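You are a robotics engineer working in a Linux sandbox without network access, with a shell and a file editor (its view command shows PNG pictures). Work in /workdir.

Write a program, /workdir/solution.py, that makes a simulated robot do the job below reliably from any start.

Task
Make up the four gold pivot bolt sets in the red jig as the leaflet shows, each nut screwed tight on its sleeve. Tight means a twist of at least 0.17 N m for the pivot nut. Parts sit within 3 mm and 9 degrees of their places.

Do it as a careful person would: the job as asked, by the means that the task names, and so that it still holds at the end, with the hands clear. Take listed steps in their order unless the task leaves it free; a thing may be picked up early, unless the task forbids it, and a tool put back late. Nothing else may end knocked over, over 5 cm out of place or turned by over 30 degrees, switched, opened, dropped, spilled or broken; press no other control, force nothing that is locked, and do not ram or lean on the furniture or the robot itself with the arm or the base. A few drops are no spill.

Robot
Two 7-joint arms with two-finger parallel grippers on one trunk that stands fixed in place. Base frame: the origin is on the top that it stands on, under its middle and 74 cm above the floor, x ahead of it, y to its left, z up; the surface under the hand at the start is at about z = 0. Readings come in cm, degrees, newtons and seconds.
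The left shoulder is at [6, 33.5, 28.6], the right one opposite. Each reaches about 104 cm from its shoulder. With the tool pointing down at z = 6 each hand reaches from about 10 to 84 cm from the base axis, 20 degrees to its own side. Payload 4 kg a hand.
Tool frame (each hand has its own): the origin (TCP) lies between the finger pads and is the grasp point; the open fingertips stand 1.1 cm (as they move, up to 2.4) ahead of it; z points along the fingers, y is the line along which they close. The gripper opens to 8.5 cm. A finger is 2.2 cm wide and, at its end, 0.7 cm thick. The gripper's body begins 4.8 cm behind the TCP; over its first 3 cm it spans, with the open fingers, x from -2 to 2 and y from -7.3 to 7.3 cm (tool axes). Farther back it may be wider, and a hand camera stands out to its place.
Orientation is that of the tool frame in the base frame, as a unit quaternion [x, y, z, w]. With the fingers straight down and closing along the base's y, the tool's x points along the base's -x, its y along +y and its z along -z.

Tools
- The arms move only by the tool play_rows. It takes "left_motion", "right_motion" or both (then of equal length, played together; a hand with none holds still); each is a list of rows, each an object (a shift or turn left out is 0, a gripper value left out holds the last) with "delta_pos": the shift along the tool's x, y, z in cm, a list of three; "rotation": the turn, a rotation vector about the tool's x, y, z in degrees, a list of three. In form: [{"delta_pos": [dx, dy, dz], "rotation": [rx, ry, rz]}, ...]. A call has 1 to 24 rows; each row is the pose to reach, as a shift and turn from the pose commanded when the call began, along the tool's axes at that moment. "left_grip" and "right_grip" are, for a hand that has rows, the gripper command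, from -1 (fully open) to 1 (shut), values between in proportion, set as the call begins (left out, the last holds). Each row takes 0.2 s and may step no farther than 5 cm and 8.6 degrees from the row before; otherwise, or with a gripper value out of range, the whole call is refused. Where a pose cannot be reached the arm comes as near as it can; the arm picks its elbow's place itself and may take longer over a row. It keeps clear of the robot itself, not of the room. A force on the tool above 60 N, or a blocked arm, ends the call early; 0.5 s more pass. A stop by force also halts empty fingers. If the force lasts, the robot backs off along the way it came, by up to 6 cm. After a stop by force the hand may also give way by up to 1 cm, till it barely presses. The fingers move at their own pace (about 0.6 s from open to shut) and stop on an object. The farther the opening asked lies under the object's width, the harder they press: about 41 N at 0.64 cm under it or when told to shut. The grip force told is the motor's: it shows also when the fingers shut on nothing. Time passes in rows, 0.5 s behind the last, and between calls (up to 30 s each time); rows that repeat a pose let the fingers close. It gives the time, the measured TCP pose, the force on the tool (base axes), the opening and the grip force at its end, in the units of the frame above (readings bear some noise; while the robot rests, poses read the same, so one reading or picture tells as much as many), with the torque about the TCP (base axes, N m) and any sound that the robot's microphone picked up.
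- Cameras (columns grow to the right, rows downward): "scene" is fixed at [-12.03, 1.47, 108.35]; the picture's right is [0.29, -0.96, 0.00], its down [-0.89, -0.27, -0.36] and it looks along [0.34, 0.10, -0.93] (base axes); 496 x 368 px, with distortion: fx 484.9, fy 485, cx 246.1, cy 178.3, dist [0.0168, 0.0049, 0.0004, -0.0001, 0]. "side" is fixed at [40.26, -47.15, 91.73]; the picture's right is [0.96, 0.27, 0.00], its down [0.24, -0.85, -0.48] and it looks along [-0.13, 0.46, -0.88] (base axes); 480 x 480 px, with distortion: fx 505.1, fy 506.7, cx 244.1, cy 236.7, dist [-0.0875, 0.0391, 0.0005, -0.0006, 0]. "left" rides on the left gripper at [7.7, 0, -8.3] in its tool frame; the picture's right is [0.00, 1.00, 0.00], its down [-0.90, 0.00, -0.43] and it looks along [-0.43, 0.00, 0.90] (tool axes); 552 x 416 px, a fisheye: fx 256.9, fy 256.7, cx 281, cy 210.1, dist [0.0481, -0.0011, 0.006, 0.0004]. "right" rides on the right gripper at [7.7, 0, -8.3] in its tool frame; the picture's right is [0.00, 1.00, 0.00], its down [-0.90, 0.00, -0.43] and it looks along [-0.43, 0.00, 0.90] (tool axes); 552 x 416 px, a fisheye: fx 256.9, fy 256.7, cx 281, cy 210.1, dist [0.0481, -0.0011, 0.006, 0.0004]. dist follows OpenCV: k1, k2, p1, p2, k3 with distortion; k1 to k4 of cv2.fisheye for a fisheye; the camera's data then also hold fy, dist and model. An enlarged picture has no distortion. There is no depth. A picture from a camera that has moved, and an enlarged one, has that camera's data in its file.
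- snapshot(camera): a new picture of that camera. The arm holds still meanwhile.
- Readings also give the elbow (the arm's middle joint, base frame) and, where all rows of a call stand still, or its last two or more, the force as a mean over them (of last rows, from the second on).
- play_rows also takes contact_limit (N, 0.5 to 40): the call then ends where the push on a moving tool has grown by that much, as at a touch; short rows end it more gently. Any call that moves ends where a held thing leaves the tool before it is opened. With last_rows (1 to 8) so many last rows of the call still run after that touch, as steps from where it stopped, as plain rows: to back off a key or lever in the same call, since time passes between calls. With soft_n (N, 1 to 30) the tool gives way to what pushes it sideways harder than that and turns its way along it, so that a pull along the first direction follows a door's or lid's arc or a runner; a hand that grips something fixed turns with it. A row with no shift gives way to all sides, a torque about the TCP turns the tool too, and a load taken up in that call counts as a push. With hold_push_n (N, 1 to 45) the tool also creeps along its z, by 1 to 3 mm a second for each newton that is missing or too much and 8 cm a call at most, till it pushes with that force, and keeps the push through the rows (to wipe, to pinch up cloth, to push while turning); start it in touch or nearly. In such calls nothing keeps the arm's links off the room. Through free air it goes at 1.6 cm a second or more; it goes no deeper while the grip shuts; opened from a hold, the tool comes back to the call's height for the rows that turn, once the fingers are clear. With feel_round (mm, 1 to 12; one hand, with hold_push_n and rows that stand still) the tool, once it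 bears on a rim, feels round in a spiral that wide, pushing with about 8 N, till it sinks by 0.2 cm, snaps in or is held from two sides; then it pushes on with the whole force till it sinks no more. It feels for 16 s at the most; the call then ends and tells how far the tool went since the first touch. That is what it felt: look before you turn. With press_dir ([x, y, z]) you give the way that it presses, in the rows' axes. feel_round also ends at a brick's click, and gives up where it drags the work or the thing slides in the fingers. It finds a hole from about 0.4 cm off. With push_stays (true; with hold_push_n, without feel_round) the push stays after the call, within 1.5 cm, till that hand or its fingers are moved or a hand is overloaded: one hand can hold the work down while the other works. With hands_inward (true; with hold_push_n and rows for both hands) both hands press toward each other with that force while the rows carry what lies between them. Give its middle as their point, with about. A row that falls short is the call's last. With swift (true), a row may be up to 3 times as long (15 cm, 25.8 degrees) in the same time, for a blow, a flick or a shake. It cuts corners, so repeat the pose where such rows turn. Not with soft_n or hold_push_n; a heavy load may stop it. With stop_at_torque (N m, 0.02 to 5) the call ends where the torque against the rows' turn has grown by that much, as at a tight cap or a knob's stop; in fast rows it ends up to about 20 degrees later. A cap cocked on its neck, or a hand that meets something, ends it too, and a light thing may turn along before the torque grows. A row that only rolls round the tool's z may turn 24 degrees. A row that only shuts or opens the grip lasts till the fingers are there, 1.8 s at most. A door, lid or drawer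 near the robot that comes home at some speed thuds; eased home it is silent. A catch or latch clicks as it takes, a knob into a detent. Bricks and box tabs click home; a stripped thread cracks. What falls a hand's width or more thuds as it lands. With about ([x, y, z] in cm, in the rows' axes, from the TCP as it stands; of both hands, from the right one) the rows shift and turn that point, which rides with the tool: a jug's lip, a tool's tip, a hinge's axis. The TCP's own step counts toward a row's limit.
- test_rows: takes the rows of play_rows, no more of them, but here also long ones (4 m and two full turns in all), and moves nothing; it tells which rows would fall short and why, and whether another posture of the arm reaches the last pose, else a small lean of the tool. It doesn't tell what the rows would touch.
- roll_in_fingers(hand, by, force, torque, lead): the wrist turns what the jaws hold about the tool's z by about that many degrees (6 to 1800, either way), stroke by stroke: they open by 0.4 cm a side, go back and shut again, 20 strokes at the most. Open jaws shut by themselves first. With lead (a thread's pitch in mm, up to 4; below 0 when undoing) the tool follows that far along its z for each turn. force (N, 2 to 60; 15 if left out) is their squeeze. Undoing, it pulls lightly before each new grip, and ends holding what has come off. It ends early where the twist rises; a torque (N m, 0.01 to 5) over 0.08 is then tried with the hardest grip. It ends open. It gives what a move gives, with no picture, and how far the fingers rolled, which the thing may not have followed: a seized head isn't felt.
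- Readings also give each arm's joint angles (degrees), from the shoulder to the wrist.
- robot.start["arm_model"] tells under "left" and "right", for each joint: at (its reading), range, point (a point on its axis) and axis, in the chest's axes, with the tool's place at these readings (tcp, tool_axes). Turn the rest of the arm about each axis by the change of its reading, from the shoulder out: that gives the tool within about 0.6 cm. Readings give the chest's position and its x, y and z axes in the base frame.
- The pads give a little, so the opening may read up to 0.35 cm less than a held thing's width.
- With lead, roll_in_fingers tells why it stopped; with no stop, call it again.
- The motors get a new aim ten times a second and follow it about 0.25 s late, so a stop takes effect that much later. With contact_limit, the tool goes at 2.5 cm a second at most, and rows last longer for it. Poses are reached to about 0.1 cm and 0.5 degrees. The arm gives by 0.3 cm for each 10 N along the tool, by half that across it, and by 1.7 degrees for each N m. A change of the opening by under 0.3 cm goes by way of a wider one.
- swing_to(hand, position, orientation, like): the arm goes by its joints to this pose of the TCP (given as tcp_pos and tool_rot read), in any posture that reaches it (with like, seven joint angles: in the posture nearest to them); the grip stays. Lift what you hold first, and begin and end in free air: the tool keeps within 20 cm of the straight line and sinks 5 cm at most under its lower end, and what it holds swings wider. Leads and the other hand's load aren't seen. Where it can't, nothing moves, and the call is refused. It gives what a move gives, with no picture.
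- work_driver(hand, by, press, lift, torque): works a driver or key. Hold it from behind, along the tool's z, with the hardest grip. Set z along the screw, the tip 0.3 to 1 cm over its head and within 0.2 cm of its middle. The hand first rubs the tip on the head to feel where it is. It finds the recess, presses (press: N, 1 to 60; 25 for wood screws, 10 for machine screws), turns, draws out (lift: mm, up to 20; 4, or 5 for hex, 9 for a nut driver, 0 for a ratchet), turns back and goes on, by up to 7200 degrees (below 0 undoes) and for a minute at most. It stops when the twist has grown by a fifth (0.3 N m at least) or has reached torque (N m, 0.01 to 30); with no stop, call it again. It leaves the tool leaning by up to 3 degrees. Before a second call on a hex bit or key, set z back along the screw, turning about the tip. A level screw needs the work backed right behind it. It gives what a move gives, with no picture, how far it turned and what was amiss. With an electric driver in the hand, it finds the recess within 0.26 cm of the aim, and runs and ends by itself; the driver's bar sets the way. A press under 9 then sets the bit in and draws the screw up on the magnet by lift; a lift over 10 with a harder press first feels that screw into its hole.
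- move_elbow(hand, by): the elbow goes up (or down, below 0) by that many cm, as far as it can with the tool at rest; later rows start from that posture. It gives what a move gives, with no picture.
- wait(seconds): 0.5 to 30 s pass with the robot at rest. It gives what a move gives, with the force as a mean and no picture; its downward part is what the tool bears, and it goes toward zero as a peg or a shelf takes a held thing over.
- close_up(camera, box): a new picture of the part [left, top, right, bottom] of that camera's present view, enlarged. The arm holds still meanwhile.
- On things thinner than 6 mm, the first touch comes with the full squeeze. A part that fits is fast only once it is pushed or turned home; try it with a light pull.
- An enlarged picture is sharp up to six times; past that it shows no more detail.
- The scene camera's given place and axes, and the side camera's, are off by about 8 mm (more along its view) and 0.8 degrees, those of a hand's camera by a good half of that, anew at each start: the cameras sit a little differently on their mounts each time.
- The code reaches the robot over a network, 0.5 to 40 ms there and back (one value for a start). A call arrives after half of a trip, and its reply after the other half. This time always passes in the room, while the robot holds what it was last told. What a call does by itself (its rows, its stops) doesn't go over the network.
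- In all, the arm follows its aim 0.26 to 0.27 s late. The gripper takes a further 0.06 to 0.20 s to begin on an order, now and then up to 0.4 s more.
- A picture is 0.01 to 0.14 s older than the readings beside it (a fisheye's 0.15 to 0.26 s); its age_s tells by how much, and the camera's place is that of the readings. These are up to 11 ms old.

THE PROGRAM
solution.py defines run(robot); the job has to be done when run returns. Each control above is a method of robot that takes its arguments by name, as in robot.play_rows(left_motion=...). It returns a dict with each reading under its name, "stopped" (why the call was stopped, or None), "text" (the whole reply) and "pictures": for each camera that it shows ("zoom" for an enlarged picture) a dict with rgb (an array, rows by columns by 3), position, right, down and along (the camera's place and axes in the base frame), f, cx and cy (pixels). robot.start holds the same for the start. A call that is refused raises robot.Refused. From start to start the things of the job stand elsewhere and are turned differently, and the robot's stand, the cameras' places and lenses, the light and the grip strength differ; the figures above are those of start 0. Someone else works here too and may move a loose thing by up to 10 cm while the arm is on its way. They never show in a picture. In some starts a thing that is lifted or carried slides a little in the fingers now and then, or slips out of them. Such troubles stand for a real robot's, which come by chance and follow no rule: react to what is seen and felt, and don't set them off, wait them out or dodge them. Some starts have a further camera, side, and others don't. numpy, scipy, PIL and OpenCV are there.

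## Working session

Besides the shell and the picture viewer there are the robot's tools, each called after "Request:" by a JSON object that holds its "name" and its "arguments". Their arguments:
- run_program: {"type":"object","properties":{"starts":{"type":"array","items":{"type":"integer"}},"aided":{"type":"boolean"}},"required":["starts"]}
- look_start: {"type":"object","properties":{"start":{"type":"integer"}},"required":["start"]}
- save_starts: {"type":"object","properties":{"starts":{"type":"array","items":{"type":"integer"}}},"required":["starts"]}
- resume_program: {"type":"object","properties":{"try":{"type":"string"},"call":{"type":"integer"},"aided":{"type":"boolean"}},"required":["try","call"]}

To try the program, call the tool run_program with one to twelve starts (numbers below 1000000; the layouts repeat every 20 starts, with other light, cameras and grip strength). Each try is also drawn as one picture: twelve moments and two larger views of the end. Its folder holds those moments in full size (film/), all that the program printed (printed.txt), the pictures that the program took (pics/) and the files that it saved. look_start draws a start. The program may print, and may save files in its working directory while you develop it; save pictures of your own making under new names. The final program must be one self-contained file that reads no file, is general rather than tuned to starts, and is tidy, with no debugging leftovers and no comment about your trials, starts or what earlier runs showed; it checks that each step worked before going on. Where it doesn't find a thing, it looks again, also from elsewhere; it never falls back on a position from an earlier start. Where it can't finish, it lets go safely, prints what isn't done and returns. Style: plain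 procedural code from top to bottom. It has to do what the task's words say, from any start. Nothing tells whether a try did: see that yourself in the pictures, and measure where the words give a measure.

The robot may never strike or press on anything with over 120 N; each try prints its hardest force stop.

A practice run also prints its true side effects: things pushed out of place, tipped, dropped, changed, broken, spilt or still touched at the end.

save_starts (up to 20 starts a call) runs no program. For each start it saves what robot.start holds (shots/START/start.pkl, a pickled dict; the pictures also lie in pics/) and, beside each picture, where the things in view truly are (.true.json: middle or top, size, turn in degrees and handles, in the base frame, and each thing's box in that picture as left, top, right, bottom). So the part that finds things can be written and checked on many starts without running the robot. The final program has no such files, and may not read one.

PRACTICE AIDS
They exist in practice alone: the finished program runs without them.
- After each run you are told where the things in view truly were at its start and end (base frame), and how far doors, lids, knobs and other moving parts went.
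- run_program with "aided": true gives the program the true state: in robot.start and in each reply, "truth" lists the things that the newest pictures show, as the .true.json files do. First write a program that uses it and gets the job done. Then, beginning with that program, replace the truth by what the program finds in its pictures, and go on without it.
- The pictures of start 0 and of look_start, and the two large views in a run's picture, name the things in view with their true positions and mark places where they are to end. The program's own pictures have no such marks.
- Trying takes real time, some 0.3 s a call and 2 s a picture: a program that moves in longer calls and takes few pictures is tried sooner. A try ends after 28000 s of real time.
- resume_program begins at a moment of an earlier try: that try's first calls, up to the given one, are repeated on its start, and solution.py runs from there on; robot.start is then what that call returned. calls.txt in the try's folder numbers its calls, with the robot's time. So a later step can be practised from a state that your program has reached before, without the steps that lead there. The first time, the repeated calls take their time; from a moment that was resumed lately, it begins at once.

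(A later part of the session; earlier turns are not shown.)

```bash
cd /workdir; ls; ls dev dev/src tmp; wc -l dev/src/*; cat dev/build; cat dev/src/10_head.py dev/src/20_geom.py dev/src/30_arm.py
```

```text
__pycache__
dev
pics
runs
shots
solution.py
start0
tmp
dev:
ba.py
base.py
build
e1.py
e2.py
e3.py
e4.py
e5.py
ed.py
ev
jigfit.py
lg
lib.py
mont.py
show
src
src_v1
src_v2
wrap.py

dev/src:
10_head.py
20_geom.py
30_arm.py
40_cam.py
45_see.py
50_room.py
55_parts.py
57_fit.py
60_plan.py
65_travel.py
70_steps.py

tmp:
a.log
a.png
all.py
b.log
b.png
cache_009_start20.pkl
cache_009_start22.pkl
cache_009_start25.pkl
cache_009_start36.pkl
cache_010_start21.pkl
cache_010_start23.pkl
cache_010_start24.pkl
cache_010_start26.pkl
cache_010_start27.pkl
cache_010_start28.pkl
cal0.npy
cal0b.npy
cl.py
d1.py
d2.py
d2a.pkl
d2b.pkl
d3.py
d4.py
d5.py
e1.py
f.py
falls.py
holds.py
job008_start16.pkl
job008_start18.pkl
job008_start5.pkl
job008_start9.pkl
room.py
scenes0.png
scenes1.png
sv.py
t1.py
t10.py
t11.py
t12.py
t2.py
t3.py
t4.py
t5.py
t6.py
t7.py
t8.py
t9.py
truth.py
v1.py
v2.py
v3.py
x.pkl
   72 dev/src/10_head.py
   66 dev/src/20_geom.py
   96 dev/src/30_arm.py
   69 dev/src/40_cam.py
  189 dev/src/45_see.py
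   98 dev/src/50_room.py
  200 dev/src/55_parts.py
   66 dev/src/57_fit.py
  217 dev/src/60_plan.py
  173 dev/src/65_travel.py
  344 dev/src/70_steps.py
 1590 total
#!/bin/bash
cd /workdir
if [ "$1" = final ]; then cat dev/src/*.py | grep -v '# DEV$' > solution.py; else cat dev/src/*.py $1 dev/wrap.py > solution.py; fi
python3 -m py_compile solution.py; date
"""Make up the four pivot bolt sets in the red jig: bolts, washers, sleeves, then nuts.

Lengths are in cm and angles in degrees. A pose is a 4 x 4 matrix in the base frame.
A stance is a pose of a tool given as x, y, z, yaw and lean.
A posture is an arm's seven joint angles, counted the same way for both arms.
A part's own frame has its origin in the middle of its foot and its z along its axis.
"""
from itertools import product
from types import SimpleNamespace

import cv2
import numpy as np
from scipy import ndimage
from scipy.optimize import least_squares
from scipy.spatial.distance import cdist
from scipy.spatial.transform import Rotation

# The robot.
HANDS = ("left", "right")
SHOULDER = {"left": np.array([6, 33.0, 28.6]), "right": np.array([6, -33.0, 28.6])}
UPPER_ARM, FOREARM, WRIST_TO_TCP = 42.1, 31.4, 31.0
JOINT_SIGNS = {"left": np.array([-1, 1, 1, 1, 1, 1, 1]), "right": np.array([1, 1, -1, 1, -1, 1, -1])}
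FULL_OPENING = 8.5
FINGERTIP, PINCH_DEPTH, FINGER_HALF_WIDTH = 2.35, 1.7, 1.1  # The first two lie ahead of the TCP.
SPARE_OPENING = 1.5  # The fingers come to a part and leave it this much wider than it.
CAMERA_IN_TOOL = np.array([[0, -0.9025, -0.4307, 7.7], [1, 0, 0, 0], [0, -0.4307, 0.9025, -8.3], [0, 0, 0, 1]])
FINGER_ROW = 236  # The fingers show below this row of a hand camera's picture.

# The jig, in its own frame: y runs along the pockets, x away from the labels.
POCKET_PITCH = 6.6
PLATE_TOP, COLLAR_TOP = 0.8, 1.73
PLATE_X, PLATE_HALF_LENGTH = (-4.22, 2.97), 13.2
COLLAR_FLATS, POCKET_FLATS = 3.68, 2.54

# The parts. The fingers take a part at its pinch height, where it has its width; radius is that of its widest place.
KINDS = {
    "long bolt": SimpleNamespace(colour="gold", height=9.0, pinch=6.3, width=1.6, radius=1.39),
    "short bolt": SimpleNamespace(colour="gold", height=6.5, pinch=4.0, width=1.6, radius=1.39),
    "washer": SimpleNamespace(colour="gold", height=0.3, pinch=0.25, width=3.0, radius=1.5),
    "black sleeve": SimpleNamespace(colour="dark", height=6.4, pinch=4.0, width=2.6, radius=1.3),
    "white sleeve": SimpleNamespace(colour="white", height=3.9, pinch=1.9, width=2.6, radius=1.3),
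    "nut": SimpleNamespace(colour="gold", height=1.3, pinch=0.85, width=2.4, radius=1.39),
}
PART_COLOURS = ("gold", "dark", "white")
HEX_FLATS, HEAD_HEIGHT = 2.4, 1.0
RACK_TOP, PEG_SHOULDER = 1.5, 2.6  # The washers wait on the pegs of a rack.
THREAD_PITCH = 0.2
FREE_THREAD = 1.15  # A nut set on a bolt's tip runs down at least this far before it meets the sleeve.
STROKE = 180  # The wrist turns a nut by this much before it takes a new grip.
TIGHTENING_TORQUE = 0.25  # N m

# The leaflet's steps, each with the part for every pocket.
STEPS = (
    ("long bolt", "short bolt", "short bolt", "long bolt"),
    ("washer",) * 4,
    ("black sleeve", "white sleeve", "white sleeve", "black sleeve"),
    ("nut",) * 4,
)
LEAFLET_WIDTH, LEAFLET_HEIGHT, LEAFLET_LEAN, LEAFLET_DEPTH = 42.5, 31.0, 30.0, 19.5

GOOD_FIT, SURE_FIT = 0.62, 0.82  # A part counts as seen where its outline fits this well.
CLEAR_HEIGHT = 12.4  # What is carried above this passes over every part, even if it slides in the fingers.
MOST_LEAN = 62
FAILURE_COST = 200
ATTEMPTS = 9
PARK = {"left": (43, 32, 40, 180, 0), "right": (38, -52, 40, 150, 0)}


class Setback(Exception):
    """A step did not come out as it should."""


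# ---------------------------------------------------------------- geometry

def shift(x, y, z=0.0):
    pose = np.eye(4)
    pose[:3, 3] = x, y, z
    return pose


def spin(x, y, z):
    """The pose for a rotation vector."""
    pose = np.eye(4)
    pose[:3, :3] = cv2.Rodrigues(np.radians([x, y, z]))[0]
    return pose


def nudge(six):
    """The pose for three shifts and a rotation vector."""
    return shift(*six[:3]) @ spin(*six[3:])


def about(point, motion):
    """The same motion with its centre at a point."""
    return shift(*point) @ motion @ shift(*-point)


def difference(start, end):
    """The nudge that leads from one pose to another, in the first one's axes."""
    step = np.linalg.inv(start) @ end
    return np.r_[step[:3, 3], Rotation.from_matrix(step[:3, :3]).as_rotvec(degrees=True)]


def apply(pose, points):
    return np.asarray(points, float) @ pose[:3, :3].T + pose[:3, 3]


def wrap(angle, period=360.0):
    return (angle + period / 2) % period - period / 2


def bearing(vector):
    return np.degrees(np.arctan2(vector[1], vector[0]))


def tool_pose(stance):
    """The tool pointing down, its camera behind it as seen along yaw; lean tips the fingers along yaw."""
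    return shift(*stance[:3]) @ spin(0, 0, stance[3]) @ spin(0, 180 - stance[4], 0)


def at_height(stance, z):
    return np.r_[stance[:2], z, stance[3:]]


def yaw_and_lean(pose):
    return wrap(bearing(pose[:3, 1]) - 90), np.degrees(np.arctan2(-pose[2, 0], -pose[2, 2]))


def ring(radius, z, corners=36):
    angles = np.arange(corners) * 2 * np.pi / corners
    return np.c_[radius * np.cos(angles), radius * np.sin(angles), np.full(corners, z)]


def hexagon(flats, z):
    """A hexagon with two corners on the x axis."""
    return ring(flats / np.sqrt(3), z, 6)


# ---------------------------------------------------------------- moving the arms

def posture(hand, stance):
    """The posture, with the elbow up, that puts a tool in a stance."""
    tool = tool_pose(stance)
    wrist = apply(tool, [0, 0, -WRIST_TO_TCP]) - SHOULDER[hand]
    span = np.linalg.norm(wrist)
    elbow = np.arccos(np.clip((span ** 2 - UPPER_ARM ** 2 - FOREARM ** 2) / (2 * UPPER_ARM * FOREARM), -1, 1))
    shoulder = np.arccos(wrist[2] / span) - np.arctan2(FOREARM * np.sin(elbow), UPPER_ARM + FOREARM * np.cos(elbow))
    rest = (spin(0, 0, bearing(wrist)) @ spin(0, np.degrees(shoulder + elbow), 0)).T @ tool
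    return np.array([bearing(wrist), np.degrees(shoulder), 0, np.degrees(elbow),
                     bearing(rest[:, 2]), np.degrees(np.arccos(min(rest[2, 2], 1))), -bearing(rest[2])])


def tool_in(hand, angles):
    """The tool's pose in a posture."""
    pose = shift(*SHOULDER[hand])
    for twist, bend, length in zip(angles[0::2], angles[1::2], (UPPER_ARM, FOREARM, WRIST_TO_TCP)):
        pose = pose @ spin(0, 0, twist) @ spin(0, bend, 0) @ shift(0, 0, length)
    return pose @ spin(0, 0, angles[6] + 180)


def joint_margin(angles):
    """By how much a posture stays within the ranges in which the arm moves easily."""
    return min(angles[1] - 4, angles[3] - 15, 144 - angles[3], 75 - abs(angles[4]), 115 - angles[5],
               160 - abs(angles[6]))


def present_posture(job, hand):
    return JOINT_SIGNS[hand] * job.readings[hand + "_joint angles"]


def present_stance(job, hand):
    return np.r_[job.aim[hand][:3, 3], yaw_and_lean(job.aim[hand])]


def measured(job, hand):
    pose = shift(*job.readings[hand + "_tcp_pos"])
    pose[:3, :3] = Rotation.from_quat(job.readings[hand + "_tool_rot"]).as_matrix()
    return pose


def opening(job, hand):
    return job.readings[hand + "_gripper_width"]


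def rows_for(job, hand, poses):
    """The argument of play_rows that leads a hand through some poses."""
    steps = np.array([difference(job.aim[hand], pose) for pose in poses])
    steps[:, 5] = np.unwrap(steps[:, 5], period=360)
    return {hand + "_motion": [{"delta_pos": step[:3], "rotation": step[3:]} for step in steps.round(4).tolist()]}


def follow(job, hand, poses, **options):
    """Go through closely spaced poses, keeping track of the commanded pose. Returns why the arm was stopped."""
    for first in range(0, len(poses), 24):
        batch = poses[first:first + 24]
        reply = job.robot.play_rows(**rows_for(job, hand, batch), **options)
        job.readings.update(reply)
        error = difference(batch[-1], measured(job, hand))
        astray = reply["stopped"] or np.abs(error[:3]).max() > 0.4 or np.abs(error[3:]).max() > 2
        job.aim[hand] = batch[-1] @ nudge(error if astray else 0.4 * error)
        if reply["stopped"]:
            return reply["stopped"]
    return None


def line(start, end, step):
    """Closely spaced poses along the straight way between two stances."""
    way = np.subtract(end, start)
    way[3] = wrap(way[3])
    count = int(max(np.linalg.norm(way[:3]) / step, np.linalg.norm(way[3:]) / 7.5)) + 1
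    return [tool_pose(start + way * k / count) for k in range(1, count + 1)]


def move(job, hand, stance, step=2.0, settle=0, **options):
    """Go straight to a stance and rest there for some rows. Returns why the arm was stopped."""
    return follow(job, hand, line(present_stance(job, hand), stance, step) + [tool_pose(stance)] * settle, **options)


def swing(job, hand, angles):
    """Go to a posture by the joints."""
    pose = tool_in(hand, angles)
    reply = job.robot.swing_to(hand=hand, position=pose[:3, 3].tolist(), like=(JOINT_SIGNS[hand] * angles).tolist(),
                               orientation=Rotation.from_matrix(pose[:3, :3]).as_quat().tolist())
    job.readings.update(reply)
    job.aim[hand] = pose
    if reply["stopped"] or np.linalg.norm(measured(job, hand)[:3, 3] - pose[:3, 3]) > 1:
        job.aim[hand] = measured(job, hand)
        raise Setback(f"the {hand} hand was stopped on its way")


def set_grip(job, hand, width):
    follow(job, hand, [job.aim[hand]], **{hand + "_grip": float(np.clip(1 - 2 * width / FULL_OPENING, -1, 1))})
```

```bash
cd /workdir; cat dev/src/40_cam.py dev/src/45_see.py dev/src/50_room.py
```

```text
# ---------------------------------------------------------------- pictures

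def as_view(job, hand, picture):
    """A picture with its camera's pose as told and as corrected for the mount."""
    told = shift(*picture["position"])
    told[:3, :3] = np.array([picture["right"], picture["down"], picture["along"]]).T
    return SimpleNamespace(hand=hand, rgb=np.asarray(picture["rgb"], np.float32), told=told,
                           size=np.shape(picture["rgb"])[1::-1], pose=told @ nudge(job.mount[hand]),
                           focal=np.array([picture["f"], picture.get("fy", picture["f"])]),
                           centre=np.array([picture["cx"], picture["cy"]]),
                           fisheye=picture["dist"] if picture.get("model") == "fisheye" else None)


def fisheye_radius(view, angle):
    return angle * np.polyval([*view.fisheye[::-1], 1], angle ** 2)


def project(view, points, pose=None):
    """The pixels of points in the base frame."""
    pose = view.pose if pose is None else pose
    local = (np.asarray(points, float) - pose[:3, 3]) @ pose[:3, :3]
    across, depth = local[..., :2], local[..., 2:]
    if view.fisheye is None:
        return across / np.maximum(depth, 0.1) * view.focal + view.centre
    radius = np.linalg.norm(across, axis=-1, keepdims=True) + 1e-9
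    return across / radius * fisheye_radius(view, np.arctan2(radius, depth)) * view.focal + view.centre


def on_level(view, pixels, z):
    """Where the rays through these pixels meet the height z."""
    across = (np.asarray(pixels, float) - view.centre) / view.focal
    if view.fisheye is not None:
        radius = np.linalg.norm(across, axis=-1, keepdims=True) + 1e-9
        angles = np.linspace(0, 1.5, 300)
        across = across / radius * np.tan(np.interp(radius, fisheye_radius(view, angles), angles))
    rays = across @ view.pose[:3, :2].T + view.pose[:3, 2]
    return view.pose[:3, 3] + rays * (z - view.pose[2, 3]) / np.minimum(rays[..., 2:], -0.01)


def in_sight(view, points):
    """Whether all these points lie well within a picture and clear of the fingers."""
    pixels = project(view, points)
    if view.fisheye is None:
        return bool(np.all((pixels > 4) & (pixels < np.array(view.size) - 5)))
    return bool(np.all((pixels[..., 1] > 1) & (pixels[..., 1] < FINGER_ROW - 1)
                       & (np.linalg.norm(pixels - view.centre, axis=-1) < 1.09 * view.focal[0])))


def scale(view, pose):
    """About how many pixels a centimetre takes up at a pose."""
    return view.focal[0] / np.linalg.norm(pose[:3, 3] - view.pose[:3, 3])


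def snapshot(job, hand):
    return as_view(job, hand, job.robot.snapshot(camera=hand)["pictures"][hand])


def close_up(job, hand, points, margin):
    """An enlarged view of some points and of what lies within margin of them."""
    lens = job.lens[hand]
    camera = measured(job, hand) @ CAMERA_IN_TOOL @ nudge(job.mount[hand])
    pixels = np.vstack([project(lens, point + ring(margin, 0, 4) @ camera[:3, :3].T, camera) for point in points])
    half = float(np.clip(np.ptp(pixels, axis=0).max() / 2, 46, 150))
    middle = (pixels.min(axis=0) + pixels.max(axis=0)) / 2
    u, v = np.clip(middle, half, np.array(lens.size) - half).tolist()
    reply = job.robot.close_up(camera=hand, box=[u - half, v - half, u + half, v + half])
    return as_view(job, hand, reply["pictures"]["zoom"])


def colours(view):
    """Masks of the colours in a wide picture, judged against the bare table in it."""
    rgb = cv2.GaussianBlur(view.rgb, (0, 0), 0.7)
    rows, columns = np.indices(rgb.shape[:2])
    pixels = np.dstack([columns, rows])
    ground = on_level(view, pixels, 0)
    seen = (rows < FINGER_ROW) & (np.linalg.norm(pixels - view.centre, axis=-1) < 1.1 * view.focal[0])
    table = np.median(rgb[seen & (np.abs(ground[..., 0] - 27) < 20) & (np.abs(ground[..., 1]) < 55)], axis=0)
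    red, green, blue = np.log((rgb / table + 0.08) / 1.08).transpose(2, 0, 1)
    yellowness, brightness = (red + green) / 2 - blue, (red + green + blue) / 3
    gloss = np.where(np.abs(yellowness) < 0.09, yellowness, 0)
    yellowness -= cv2.medianBlur((gloss * 1000 + 100.5).astype(np.uint8), 61) / 1000 - 0.1
    masks = {"red": (red - green > 0.3) & (red - green > 2 * (green - blue))}
    masks["gold"] = (yellowness > 0.22) & (green - blue > 0.15) & ~masks["red"]
    masks["dark"] = (brightness < -0.65) & (yellowness < -0.04)
    masks["white"] = (brightness >= -0.65) & (yellowness < -0.06)
    masks["table"] = np.abs(yellowness - 0.04) < 0.1
    return {"seen": seen, **{name: mask & seen for name, mask in masks.items()}}


def sample(image, pixels):
    pixels = pixels.astype(np.float32)
    return cv2.remap(image.astype(np.float32, copy=False), pixels[..., 0], pixels[..., 1], cv2.INTER_LINEAR)


def votes(views, colour, points):
    """In how many wide views each point of a grid shows a colour."""
    return sum(sample(view.masks[colour], project(view, points)) for view in views)


def grid(xs, ys, z):
    x, y = np.meshgrid(xs, ys, indexing="ij")
    return np.dstack([x, y, np.full(x.shape, z)])


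def largest_patch(mask):
    labels, count = ndimage.label(mask)
    return labels == 1 + np.argmax(np.bincount(labels.ravel(), minlength=2)[1:])


# ---------------------------------------------------------------- outlines

def inside(pixels, polygon):
    """How far each pixel lies inside the hull of a polygon."""
    hull = cv2.convexHull(polygon.astype(np.float32))
    return np.array([cv2.pointPolygonTest(hull, (float(u), float(v)), True) for u, v in pixels])


def contour(view, pose, corners, spacing):
    """Points of a convex body that lie on its outline in a view, with their pixels and outward normals."""
    pixels = project(view, apply(pose, corners))
    order = cv2.convexHull(pixels.astype(np.float32), returnPoints=False)[:, 0]
    after = np.roll(order, -1)
    sides = pixels[after] - pixels[order]
    lengths = np.linalg.norm(sides, axis=1) + 1e-9
    ends = np.cumsum(lengths)
    places = np.arange(spacing / 2, ends[-1], spacing)
    side = np.searchsorted(ends, places)
    share = (1 - (ends[side] - places) / lengths[side])[:, None]
    points = corners[order[side]] * (1 - share) + corners[after[side]] * share
    return points, project(view, apply(pose, points)), (sides / lengths[:, None])[side][:, ::-1] * [1, -1]


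def outline(view, pose, shape, spacing=5.0):
    """The visible edge points of a shape, in its own frame, and the normals that point off it in the picture."""
    found = []
    for solid in shape.solids:
        points, pixels, normals = contour(view, pose, solid, spacing)
        shown = np.ones(len(points), bool)
        for other in shape.solids:
            if other is not solid:
                shown &= inside(pixels, project(view, apply(pose, other))) < 0
        found.append((points[shown], normals[shown]))
    for mouth, foot in shape.bores:
        for rim, other in ((mouth, foot), (foot, mouth)):
            points, pixels, normals = contour(view, pose, rim, spacing)
            shown = inside(pixels, project(view, apply(pose, other))) > 0
            found.append((points[shown], -normals[shown]))
    eye = apply(np.linalg.inv(pose), view.pose[:3, 3])
    for rim, sense in shape.rims:
        if (eye[2] > rim[0, 2]) == (rim[0, 2] > 1):
            points, pixels, normals = contour(view, pose, rim, spacing)
            found.append((points, sense * normals))
    points, normals = (np.vstack(column) for column in zip(*found))
    pixels = project(view, apply(pose, points))
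    shown = np.all((pixels > 6) & (pixels < np.array(view.size) - 7), axis=1)
    return points[shown], normals[shown]


def slopes(image, blur=1.2):
    """An image's derivatives along its columns and rows."""
    image = cv2.GaussianBlur(image.astype(np.float32), (0, 0), blur)
    return [cv2.Sobel(image, -1, *order, scale=0.114 * np.sqrt(blur)) for order in ((1, 0), (0, 1))]


def edge_strength(gradient, pixels, normals):
    """The change along each normal less that across it, at a row of pixels for each. In one channel, the rise."""
    du, dv = (sample(image, pixels) for image in gradient)
    if du.ndim == 2:
        return np.maximum(du * normals[:, :1] + dv * normals[:, 1:], 0)
    u, v = np.float32(normals.T[:, :, None, None])
    return np.maximum(np.linalg.norm(du * u + dv * v, axis=2) - np.linalg.norm(dv * u - du * v, axis=2), 0)


def best_offset(gradient, pixels, normals, reach, step=2.0):
    """How well an outline can lie on edges when slid over the picture by up to reach pixels, and that slide."""
    steps = np.arange(-(reach // step), reach // step + 1) * step
    offsets = grid(steps, steps, 0)[..., :2].reshape(-1, 2)
    scores = np.tanh(edge_strength(gradient, pixels[:, None] + offsets, normals) / 3).mean(axis=0)
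    return scores.max(), offsets[scores.argmax()]


def nearest_edges(gradient, pixels, normals, reach):
    """The strongest edge within reach along each normal, and whether there is one."""
    offsets = np.arange(-reach, reach + 0.1, 0.2)
    profile = edge_strength(gradient, pixels[:, None] + normals[:, None] * offsets[:, None], normals)
    best = profile.argmax(axis=1)
    found = (profile.max(axis=1) > 1) & (best > 0) & (best < len(offsets) - 1)
    return pixels + normals * offsets[best, None], found


# ---------------------------------------------------------------- the jig and the cameras' mounts

def pocket(index):
    """A pocket's floor in the jig's frame."""
    return shift(0, (index - 1.5) * POCKET_PITCH, PLATE_TOP)


def jig_shape():
    depth = COLLAR_TOP - PLATE_TOP
    collar = np.vstack([hexagon(COLLAR_FLATS, 0), hexagon(COLLAR_FLATS, depth)])
    bore = hexagon(POCKET_FLATS, depth - 0.15), hexagon(POCKET_FLATS, 0)
    return SimpleNamespace(solids=[apply(pocket(k), collar) for k in range(4)],
                           bores=[apply(pocket(k), bore) for k in range(4)], rims=[])


def find_jig(views):
    """The jig's rough pose, from the red patch on the table that the wide views agree on."""
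    points = grid(np.arange(5, 65, 0.2), np.arange(-55, 55, 0.2), PLATE_TOP)
    red = votes(views, "red", points)
    patch = largest_patch(ndimage.binary_closing((red > 0.9) & (red > 0.55 * votes(views, "seen", points)),
                                                 iterations=3))
    plate = ndimage.binary_opening(ndimage.binary_fill_holes(patch), np.ones((17, 17)))
    if plate.sum() < 100:
        return None
    middle, size, angle = cv2.minAreaRect(points[plate][:, :2].astype(np.float32))
    if abs(max(size) - 2 * PLATE_HALF_LENGTH) > 3:
        return None
    return shift(*middle) @ spin(0, 0, wrap(angle + 90 * (size[0] > size[1]), 180)) @ shift(-np.mean(PLATE_X), 0)


def redness_slopes(view):
    return slopes((view.rgb[..., 0] - 1.13 * view.rgb[..., 1]) * 60 / view.rgb.mean())


def fit_jig(job, hand, views):
    """Fit the jig's pose and a camera's mount to the collars' edges. Returns whether the fit is good."""
    shape = jig_shape()
    views = [view for view in views if sum(in_sight(view, (job.jig @ pocket(k))[:3, 3]) for k in range(4)) >= 2]
    gradients = [redness_slopes(view) for view in views]

    def jig_at(values):
        return job.jig @ shift(*values[:2]) @ spin(0, 0, values[2])

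    def misfit(values, edges):
        jig, mount = jig_at(values), nudge(values[3:])
        errors = [((project(view, apply(jig, points), view.told @ mount) - pixels) * normals).sum(axis=1)
                  for view, points, pixels, normals in edges]
        return np.concatenate(errors + [values[3:]])

    values = np.r_[0, 0, 0, job.mount[hand]]
    for slide, reach in ((2.6, 4), (0.8, 3), (0, 3), (0, 2.5)):
        jig, edges, total = jig_at(values), [], 100
        for view, gradient in zip(views, gradients):
            view.pose = view.told @ nudge(values[3:])
            points, normals = outline(view, jig, shape, 0.25 * scale(view, jig))
            pixels = project(view, apply(jig, points))
            pixels += best_offset(gradient, pixels[::2], normals[::2], slide * scale(view, jig))[1]
            pixels, found = nearest_edges(gradient, pixels, normals, reach)
            edges.append((view, points[found], pixels[found], normals[found]))
            total += len(points)
        values = least_squares(misfit, values, args=(edges,), loss="soft_l1", f_scale=0.7).x
    log("fit_jig", hand, values.round(3), (np.abs(misfit(values, edges)) < 1.5).sum() / total)  # DEV
    if (np.abs(misfit(values, edges)) < 1.5).sum() < 0.5 * total:
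        return False
    job.jig, job.mount[hand] = jig_at(values), values[3:]
    return True


# ---------------------------------------------------------------- what is in the way

def block(pose, half_sizes, rounding=0.0):
    """An obstacle: a box about a pose, widened all round its z by rounding. It can so be a cylinder too."""
    return SimpleNamespace(pose=pose, half_sizes=np.array(half_sizes, float), rounding=rounding)


def distance(obstacle, points):
    beyond = np.abs((points - obstacle.pose[:3, 3]) @ obstacle.pose[:3, :3]) - obstacle.half_sizes
    across = (np.linalg.norm(np.maximum(beyond[..., :2], 0), axis=-1) + np.minimum(beyond[..., :2].max(axis=-1), 0)
              - obstacle.rounding)
    along = beyond[..., 2]
    return np.hypot(np.maximum(across, 0), np.maximum(along, 0)) + np.minimum(np.maximum(across, along), 0)


def robot_blocks():
    """The arms' columns and shoulders, and the foot, bracket and pole of the head."""
    columns = [block(shift(*SHOULDER[hand][:2], 12), (0, 0, 12), 5.0) for hand in HANDS]
    shoulders = [block(shift(*SHOULDER[hand]), (0, 0, 6), 6.3) for hand in HANDS]
    pole = block(shift(0, 0, 10) @ spin(0, -16, 0) @ shift(0, 0, 30), (0, 0, 30), 2.2)
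    return columns + shoulders + [block(np.eye(4), (0, 0, 9), 5.2), block(shift(-2, 0, 10.3), (10.3, 3, 1.5)), pole]


def leaflet_blocks(jig, points, paper):
    """The leaning leaflet and its stand, from a mask of the paper on a grid in the jig's frame."""
    columns = np.flatnonzero(paper.any(axis=0))
    if len(columns) < 50:
        return []
    front = points[paper.argmax(axis=0)[columns], columns]
    front = front[front[:, 0] < np.median(front[:, 0]) + 2.5]
    dx, dy, x, y = cv2.fitLine(front[:, :2].astype(np.float32), cv2.DIST_L1, 0, 0.01, 0.001).ravel()
    middle = (front[0, 1] + front[-1, 1]) / 2
    foot = jig @ shift(x + (middle - y) * dx / dy, middle) @ spin(0, 0, wrap(bearing((dx, dy)) - 90, 180))
    sheet = foot @ spin(0, LEAFLET_LEAN, 0) @ shift(1, 0, LEAFLET_HEIGHT / 2)
    return [block(sheet, (1.2, LEAFLET_WIDTH / 2, LEAFLET_HEIGHT / 2)),
            block(foot @ shift(LEAFLET_DEPTH / 2, 0), (LEAFLET_DEPTH / 2, LEAFLET_WIDTH / 2, 0.6)),
            block(foot @ shift(LEAFLET_DEPTH - 5, 0), (5, LEAFLET_WIDTH / 2 - 2, 16))]


def find_room(job, views):
    """Map the walls, the leaflet, the racks and the yellow tape from where the views show no bare table."""
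    cell = 0.25
    points = grid(np.arange(-45, 55, cell), np.arange(-85, 75, cell), 0)
    places = apply(job.jig, points)
    seen = votes(views, "seen", places)
    share = {colour: votes(views, colour, places) / np.maximum(seen, 1) for colour in views[0].masks}
    bare = ndimage.binary_opening(share["table"] > 0.6, np.ones((9, 9)))
    back, left = points[bare.sum(axis=1) > 10 / cell, 0, 0].max(), points[0, bare.sum(axis=0) > 10 / cell, 1].max()
    job.walls = [block(job.jig @ shift(back + 50.3, 0), (50, 300, 300)),
                 block(job.jig @ shift(0, left + 50.3), (300, 50, 300))]
    covered = (seen > 0.9) & (points[..., 0] < back - 1) & (points[..., 1] < left - 1) & (places[..., 0] > 13)

    paper = ndimage.binary_closing(covered & (share["white"] > 0.5) & (share["table"] < 0.3), iterations=4)
    paper = largest_patch(ndimage.binary_opening(ndimage.binary_fill_holes(paper), np.ones((33, 33))))
    job.leaflet = leaflet_blocks(job.jig, points, paper)

    tape = places[largest_patch(share["gold"] > 0.7)][:, :2].astype(np.float32)
    long_enough = len(tape) > 0 and np.ptp(tape, axis=0).max() > 15
    job.tape = cv2.fitLine(tape, cv2.DIST_HUBER, 0, 0.01, 0.001).reshape(2, 2) if long_enough else None

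    things = covered & (share["table"] < 0.5) & ~ndimage.binary_dilation(paper, iterations=4)
    things &= off_tape(job, places) > 1.7
    things = ndimage.binary_fill_holes(ndimage.binary_closing(things, iterations=2))
    depth = ndimage.distance_transform_edt(things) * cell
    for known in job.leaflet + jig_blocks(job):
        depth[distance(known, places) < 1] = 0
    labels, count = ndimage.label(depth > 2)
    depth[(labels == 0) | (np.bincount(labels.ravel())[labels] < 8 / cell ** 2)] = 0
    log("racks", [(places[labels == k].mean(axis=0).round(), share["gold"][labels == k].mean().round(2)) for k in np.unique(labels[depth > 0])])  # DEV
    job.racks = []
    while depth.max() > 0:
        middle, radius = places.reshape(-1, 3)[depth.argmax()], depth.max()
        reach = np.linalg.norm(places - middle, axis=-1) / radius
        height = 28 if radius > 4 and share["white"][reach < 0.9].mean() > 0.6 else 5.5
        if share["gold"][labels == labels.ravel()[depth.argmax()]].mean() > 0.22:
            height = RACK_TOP
        job.racks.append(block(shift(*middle), (0, 0, height), radius))
        depth[reach < 0.8] = 0
    log("room", back, left, [b.pose[:2, 3].round(1) for b in job.leaflet[1:2]])  # DEV


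def off_tape(job, places):
    """How far places on the table lie from the middle of the tape."""
    if job.tape is None:
        return np.full(places.shape[:-1], np.inf)
    (dx, dy), origin = job.tape
    return np.abs((places[..., :2] - origin) @ [dy, -dx])


def jig_blocks(job):
    if job.jig is None:
        return []
    plate = block(job.jig @ shift(np.mean(PLATE_X), 0), (np.ptp(PLATE_X) / 2, PLATE_HALF_LENGTH, PLATE_TOP))
    ears = block(job.jig, (1.2, PLATE_HALF_LENGTH + 2.1, PLATE_TOP + 0.3))
    collars = [block(job.jig @ pocket(k), (0, 0, COLLAR_TOP - PLATE_TOP), 2.1) for k in range(4)]
    return [plate, ears] + collars
```

```bash
cd /workdir; cat dev/src/55_parts.py dev/src/57_fit.py
```

```text
# ---------------------------------------------------------------- the parts' shapes

def part_shape(kind):
    """A part as convex solids, see-through bores and rims on its ends, each with 1 or, round a hole, with -1."""
    height, radius = KINDS[kind].height, KINDS[kind].width / 2
    if "bolt" in kind:
        head = np.vstack([hexagon(HEX_FLATS, 0.1), hexagon(HEX_FLATS, HEAD_HEIGHT), ring(1.15, 0)])
        shank = np.vstack([ring(radius, HEAD_HEIGHT), ring(radius, height - 0.16), ring(radius - 0.16, height)])
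        return SimpleNamespace(solids=[head, shank], bores=[], rims=[(ring(radius - 0.16, height), 1)])
    if kind == "nut":
        body = np.vstack([hexagon(HEX_FLATS, 0.14), hexagon(HEX_FLATS, height - 0.14), ring(1.15, 0),
                          ring(1.15, height)])
        return SimpleNamespace(solids=[body], bores=[(ring(0.7, height - 0.2), ring(0.7, 0.2))], rims=[])
    if kind == "washer":
        body = np.vstack([ring(radius, 0.04), ring(radius, height - 0.04)])
        return SimpleNamespace(solids=[body], bores=[(ring(0.85, height - 0.04), ring(0.85, 0.04))], rims=[])
    body = np.vstack([ring(radius - 0.1, 0), ring(radius, 0.1), ring(radius, height - 0.1), ring(radius - 0.1, height)])
    return SimpleNamespace(solids=[body], bores=[], rims=[(ring(0.835, z), -1) for z in (0.09, height - 0.09)])


def new_part(kind, pose, score=1.0):
    return SimpleNamespace(kind=kind, shape=part_shape(kind), pose=pose, score=score)


def ends_of(part):
    return apply(part.pose, [[0, 0, 0], [0, 0, KINDS[part.kind].height]])


def middle_of(part):
    return apply(part.pose, [0, 0, KINDS[part.kind].height / 2])


def corners_of(part):
    return apply(part.pose, np.vstack(part.shape.solids))


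def is_upright(part):
    return part.pose[2, 2] > 0.99


def rests_as_laid_out(part):
    return is_upright(part) and abs(part.pose[2, 3] - PEG_SHOULDER * (part.kind == "washer")) < 0.2


def has_flats(kind):
    return kind == "nut" or "bolt" in kind


def widest(kind):
    """How wide a part may be between the fingers."""
    return 2 * KINDS[kind].radius if kind == "nut" else KINDS[kind].width


def part_blocks(part):
    kind = KINDS[part.kind]
    body = block(part.pose @ shift(0, 0, kind.height / 2), (0, 0, kind.height / 2), kind.width / 2)
    foot = min(kind.height, 1.2) / 2
    return [body, block(part.pose @ shift(0, 0, foot), (0, 0, foot), kind.radius)]


def overlap(part, other):
    """Whether two parts take up the same piece of the table."""
    return cdist(np.linspace(*ends_of(part), 12)[:, :2], np.linspace(*ends_of(other), 12)[:, :2]).min() < 1.2


def is_in_a_set(job, part):
    return any(overlap(part, stack[0]) for stack in job.stacks if stack)


def without(parts, left_out):
    return [part for part in parts if not any(part is other for other in left_out)]


def resting_poses(kind):
    """The ways a part can rest about the origin, in groups: its floor, the height of its outline, and poses."""
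    height = KINDS[kind].height
    floors = (0, PLATE_TOP, RACK_TOP)
    if kind == "washer":
        return [(floor, floor + height, [shift(0, 0, floor)]) for floor in (*floors, PEG_SHOULDER)]
    droop = np.degrees(0.4 / (height - HEAD_HEIGHT)) if "bolt" in kind else 0
    fallen = shift(-height / 2, 0, 1.25) @ spin(0, 90 + droop, 0) @ spin(0, 0, 30)
    turns = range(0, 360, 8) if "bolt" in kind else range(0, 180, 12)
    return ([(floor, floor + height, [shift(0, 0, floor)]) for floor in floors]
            + [(floor, floor + 1.3, [nudge([0, 0, floor, 0, 0, turn]) @ fallen for turn in turns]) for floor in floors])


# ---------------------------------------------------------------- finding the parts in wide views

def edge_directions(rgb):
    """The cosine and sine of twice the angle of each pixel's gradient, fading where there is no sharp edge."""
    shades = cv2.transform(np.log(cv2.GaussianBlur(rgb, (0, 0), 0.6) + 20), 3 * np.eye(3) - 2 / 3)
    du, dv = cv2.Sobel(shades, -1, 1, 0), cv2.Sobel(shades, -1, 0, 1)
    uu, vv, uv = (cv2.transform(product, np.ones((1, 3))) for product in (du * du, dv * dv, du * dv))
    return np.dstack([uu - vv, 2 * uv]) / (uu + vv + 0.7)[..., None]


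def steepness(view, points):
    """A view's weight for some points: 1 from straight above, less from the side."""
    rays = view.pose[:3, 3] - points
    return (rays[..., 2] / np.linalg.norm(rays, axis=-1)) ** 2


def blank_plan(job):
    """A made-up view of the whole table from far above, with the places under every fifth pixel."""
    size = (510, 870)
    plan = SimpleNamespace(pose=shift(32, job.jig[1, 3], 1e4) @ spin(180, 0, 0), focal=np.full(2, 1e4 / 0.15),
                           centre=np.array(size) / 2, fisheye=None, size=size)
    plan.places = on_level(plan, np.dstack(np.meshgrid(*(np.arange(2, count, 5) for count in size))), 0)
    return plan


def focus(plan, views, level):
    """Blend the colours and edges of wide views into the plan, so that what lies at one height is sharp."""
    points, total, weights = plan.places + [0, 0, level], 0, 0
    for view in views:
        pixels = cv2.resize(np.float32(project(view, points)), plan.size)
        weight = sample(view.masks["seen"], pixels) * cv2.resize(np.float32(steepness(view, points)), plan.size)
        layers = [sample(view.masks[colour], pixels) for colour in PART_COLOURS]
        total += weight[..., None] * np.dstack(layers + [edge_directions(sample(view.rgb, pixels))])
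        weights += weight
    total /= np.maximum(weights, 1.2)[..., None]
    plan.masks, plan.directions = dict(zip(PART_COLOURS, cv2.split(total))), total[..., 3:].copy()


def match(view, part, slides):
    """How well a part's outline runs along edges and holds its colour, for each of some slides over a picture."""
    points, normals = outline(view, part.pose, part.shape, 2)
    if len(points) == 0:
        return np.zeros(len(slides))
    pixels = project(view, apply(part.pose, points)).astype(np.float32)[:, None] + np.float32(slides)
    across = np.float32(normals[:, None] * scale(view, part.pose))
    doubled = np.c_[normals[:, 0] ** 2 - normals[:, 1] ** 2, 2 * normals.prod(axis=1)].astype(np.float32)
    mask = view.masks[KINDS[part.kind].colour]
    return (0.55 * np.einsum("psk,pk->ps", sample(view.directions, pixels), doubled)
            + 0.45 * sample(mask, pixels - 0.22 * across) - 0.35 * sample(mask, pixels + 0.5 * across)).mean(axis=0)


def agreement(job, views, part):
    """How well the wide views bear out a part, from 0 to 1. The tape is easily taken for a gold one."""
    views = [view for view in views if in_sight(view, ends_of(part))]
    weights = [steepness(view, middle_of(part)) for view in views]
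    score = np.dot(weights, [match(view, part, [(0, 0)])[0] for view in views]) / max(sum(weights), 1)
    return score - 0.2 * (KINDS[part.kind].colour == "gold" and off_tape(job, ends_of(part)).mean() < 1.2)


def resting_places(job, plan):
    """Masks of the plan for where a part could rest on the table, and where on the jig or the washers' rack."""
    barriers = job.walls + job.leaflet + robot_blocks() + [rack for rack in job.racks if rack.half_sizes[2] > 4]
    free, aside = (cv2.resize(np.min([distance(obstacle, plan.places) for obstacle in group], axis=0), plan.size)
                   for group in (barriers, job.racks + jig_blocks(job)))
    return (free > 0) & (aside > -1), (free > 0) & (aside < 2)


def likely_places(plan, allowed, parts):
    """The best placings in the plan of any of some parts that rest about the origin."""
    colour = cv2.blur(plan.masks[KINDS[parts[0].kind].colour], (17, 17))
    interest = np.minimum(colour, 0.5) * cv2.blur(cv2.magnitude(*cv2.split(plan.directions)), (17, 17)) * allowed
    stride = min(len(parts), 2)
    cells = stride * np.argwhere(interest[::stride, ::stride] > 0.03)
    cells = cells[np.argsort(-interest[tuple(cells.T)])[:30000]]
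    if len(cells) == 0:
        return []
    scores = np.array([match(plan, part, cells[:, ::-1] - project(plan, np.zeros(3))) for part in parts])
    best, choice, sheet = scores.max(axis=0), scores.argmax(axis=0), np.zeros(interest.shape)
    sheet[tuple(cells.T)] = best
    peaks = np.flatnonzero((best == ndimage.maximum_filter(sheet, 15)[tuple(cells.T)]) & (best > 0.2))
    return [new_part(parts[0].kind, shift(*on_level(plan, cells[k, ::-1], 0)) @ parts[choice[k]].pose, best[k])
            for k in peaks[np.argsort(-best[peaks])[:25]]]


def times_missed(job, part):
    """How often a close look has not found such a part at its place."""
    return sum(miss.kind == part.kind and np.linalg.norm(middle_of(miss) - middle_of(part)) < 1 for miss in job.misses)


def candidates(job, views, kinds):
    """Parts of some kinds that may account for what the wide views show, the likeliest first."""
    rests = {}
    for kind in kinds:
        for floor, level, poses in resting_poses(kind):
            parts = [new_part(kind, pose) for pose in poses]
            if is_upright(parts[0]):
                del parts[0].shape.solids[:-1]  # A standing bolt's head is out of focus.
            rests.setdefault(round(level / 0.43) * 0.43, []).append((floor, parts))
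    plan, found = blank_plan(job), []
    on_table, raised = resting_places(job, plan)
    for level, groups in rests.items():
        focus(plan, views, level)
        for floor, parts in groups:
            found += likely_places(plan, raised if floor else on_table, parts)
    for view in views:
        view.directions = edge_directions(view.rgb)
    for part in found:
        doubts = times_missed(job, part) + (not rests_as_laid_out(part))
        part.score = (part.score + 2 * agreement(job, views, part)) / 3 - 0.1 * doubts
    known = [new_part(part.kind, part.pose, 1.4 * agreement(job, views, part)) for part in job.loose]
    found = [part for part in found + known if part.kind in kinds and part.score > 0.15 and not is_in_a_set(job, part)]
    return sorted(found, key=lambda part: -part.score)


# ---------------------------------------------------------------- a close look at one part

def fit_part(views, guesses, leeway, axes=np.eye(4), covers=()):
    """Fit the likeliest of some guesses at a part to the edges in close views. Returns it with a score up to 1.

    Leeway is how far off it may be: three shifts and three turns along the axes given, and a turn about its own axis.
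    Covers are the corners of convex bodies that stand in front of it.
    """
    def pose_at(part, values):
        frame = shift(*(middle_of(part) - axes[:3, 3])) @ axes
        return frame @ nudge(values[:6]) @ np.linalg.inv(frame) @ part.pose @ spin(0, 0, values[6])

    def outlines(part, values):
        pose = pose_at(part, values)
        for view in views:
            points, normals = outline(view, pose, part.shape, max(0.1 * view.scale, 2 * view.step))
            pixels = project(view, apply(pose, points))
            shown = np.all([inside(pixels, project(view, cover)) < -2 for cover in covers] + [pixels[:, 0] > 0], axis=0)
            if shown.sum() >= 10:
                yield view, points[shown], pixels[shown], normals[shown]

    def misfit(shares, part, edges):
        pose = pose_at(part, shares * leeway)
        return np.concatenate([3 * shares] + [((project(view, apply(pose, points)) - pixels) * normals).sum(axis=1)
                                              / (0.02 * view.scale) for view, points, pixels, normals in edges])

    def slid_onto_edges(part, values, slide):
        score, edges = 0, []
        for view, points, pixels, normals in outlines(part, values):
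            fit, offset = best_offset(view.gradient, pixels, normals, slide * view.scale, view.step)
            score += fit / len(views)
            edges.append((view, points, pixels + offset, normals))
        return score, part, values, edges

    leeway, values = np.array(leeway) + 1e-6, np.zeros(7)
    for slide, turn in ((leeway[:3].max() + 0.1, 20), (0.15, 5)):
        for view in views:
            view.scale = scale(view, shift(*middle_of(guesses[0])))
            view.step = max(slide * view.scale / 12, 2)
            view.gradient = slopes(view.rgb * 110 / view.rgb.mean(), 0.6 * view.step)
        twists = np.arange(-(leeway[6] // turn), leeway[6] // turn + 1) * turn
        tried = [slid_onto_edges(part, np.r_[values[:6], twist], slide) for part in guesses for twist in twists]
        score, part, values, edges = max(tried, key=lambda entry: entry[0])
        values, guesses = least_squares(misfit, values / leeway, args=(part, edges)).x * leeway, [part]
    for reach in (0.1, 0.07, 0.05):
        edges, total = [], 1
        for view, points, pixels, normals in outlines(part, values):
            pixels, found = nearest_edges(view.gradient, pixels, normals, max(reach * view.scale, 2.5))
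            edges.append((view, points[found], pixels[found], normals[found]))
            total += len(points)
        values = least_squares(misfit, values / leeway, args=(part, edges), loss="soft_l1").x * leeway
    share = (np.abs(misfit(values / leeway, part, edges)[7:]) < 2).sum() / total
    score = slid_onto_edges(part, values, 0)[0]
    _drawn(list(outlines(part, values)), f"{part.kind} {share:.2f} {score:.2f}")  # DEV
    log("  fit", part.kind, values.round(2), f"share {share:.2f} score {score:.2f}")  # DEV
    _versus_truth(part.kind, pose_at(part, values))  # DEV
    return new_part(part.kind, pose_at(part, values), (share + score) / 2)


def finger_corners(tool, width):
    """The corners of each finger's last link in the base frame."""
    corners = [[x, width / 2 + y, z] for x in (-FINGER_HALF_WIDTH, FINGER_HALF_WIDTH) for y in (0, 1.4)
               for z in (FINGERTIP, -3)]
    return [apply(tool, np.array(corners) * [1, side, 1]) for side in (-1, 1)]
```

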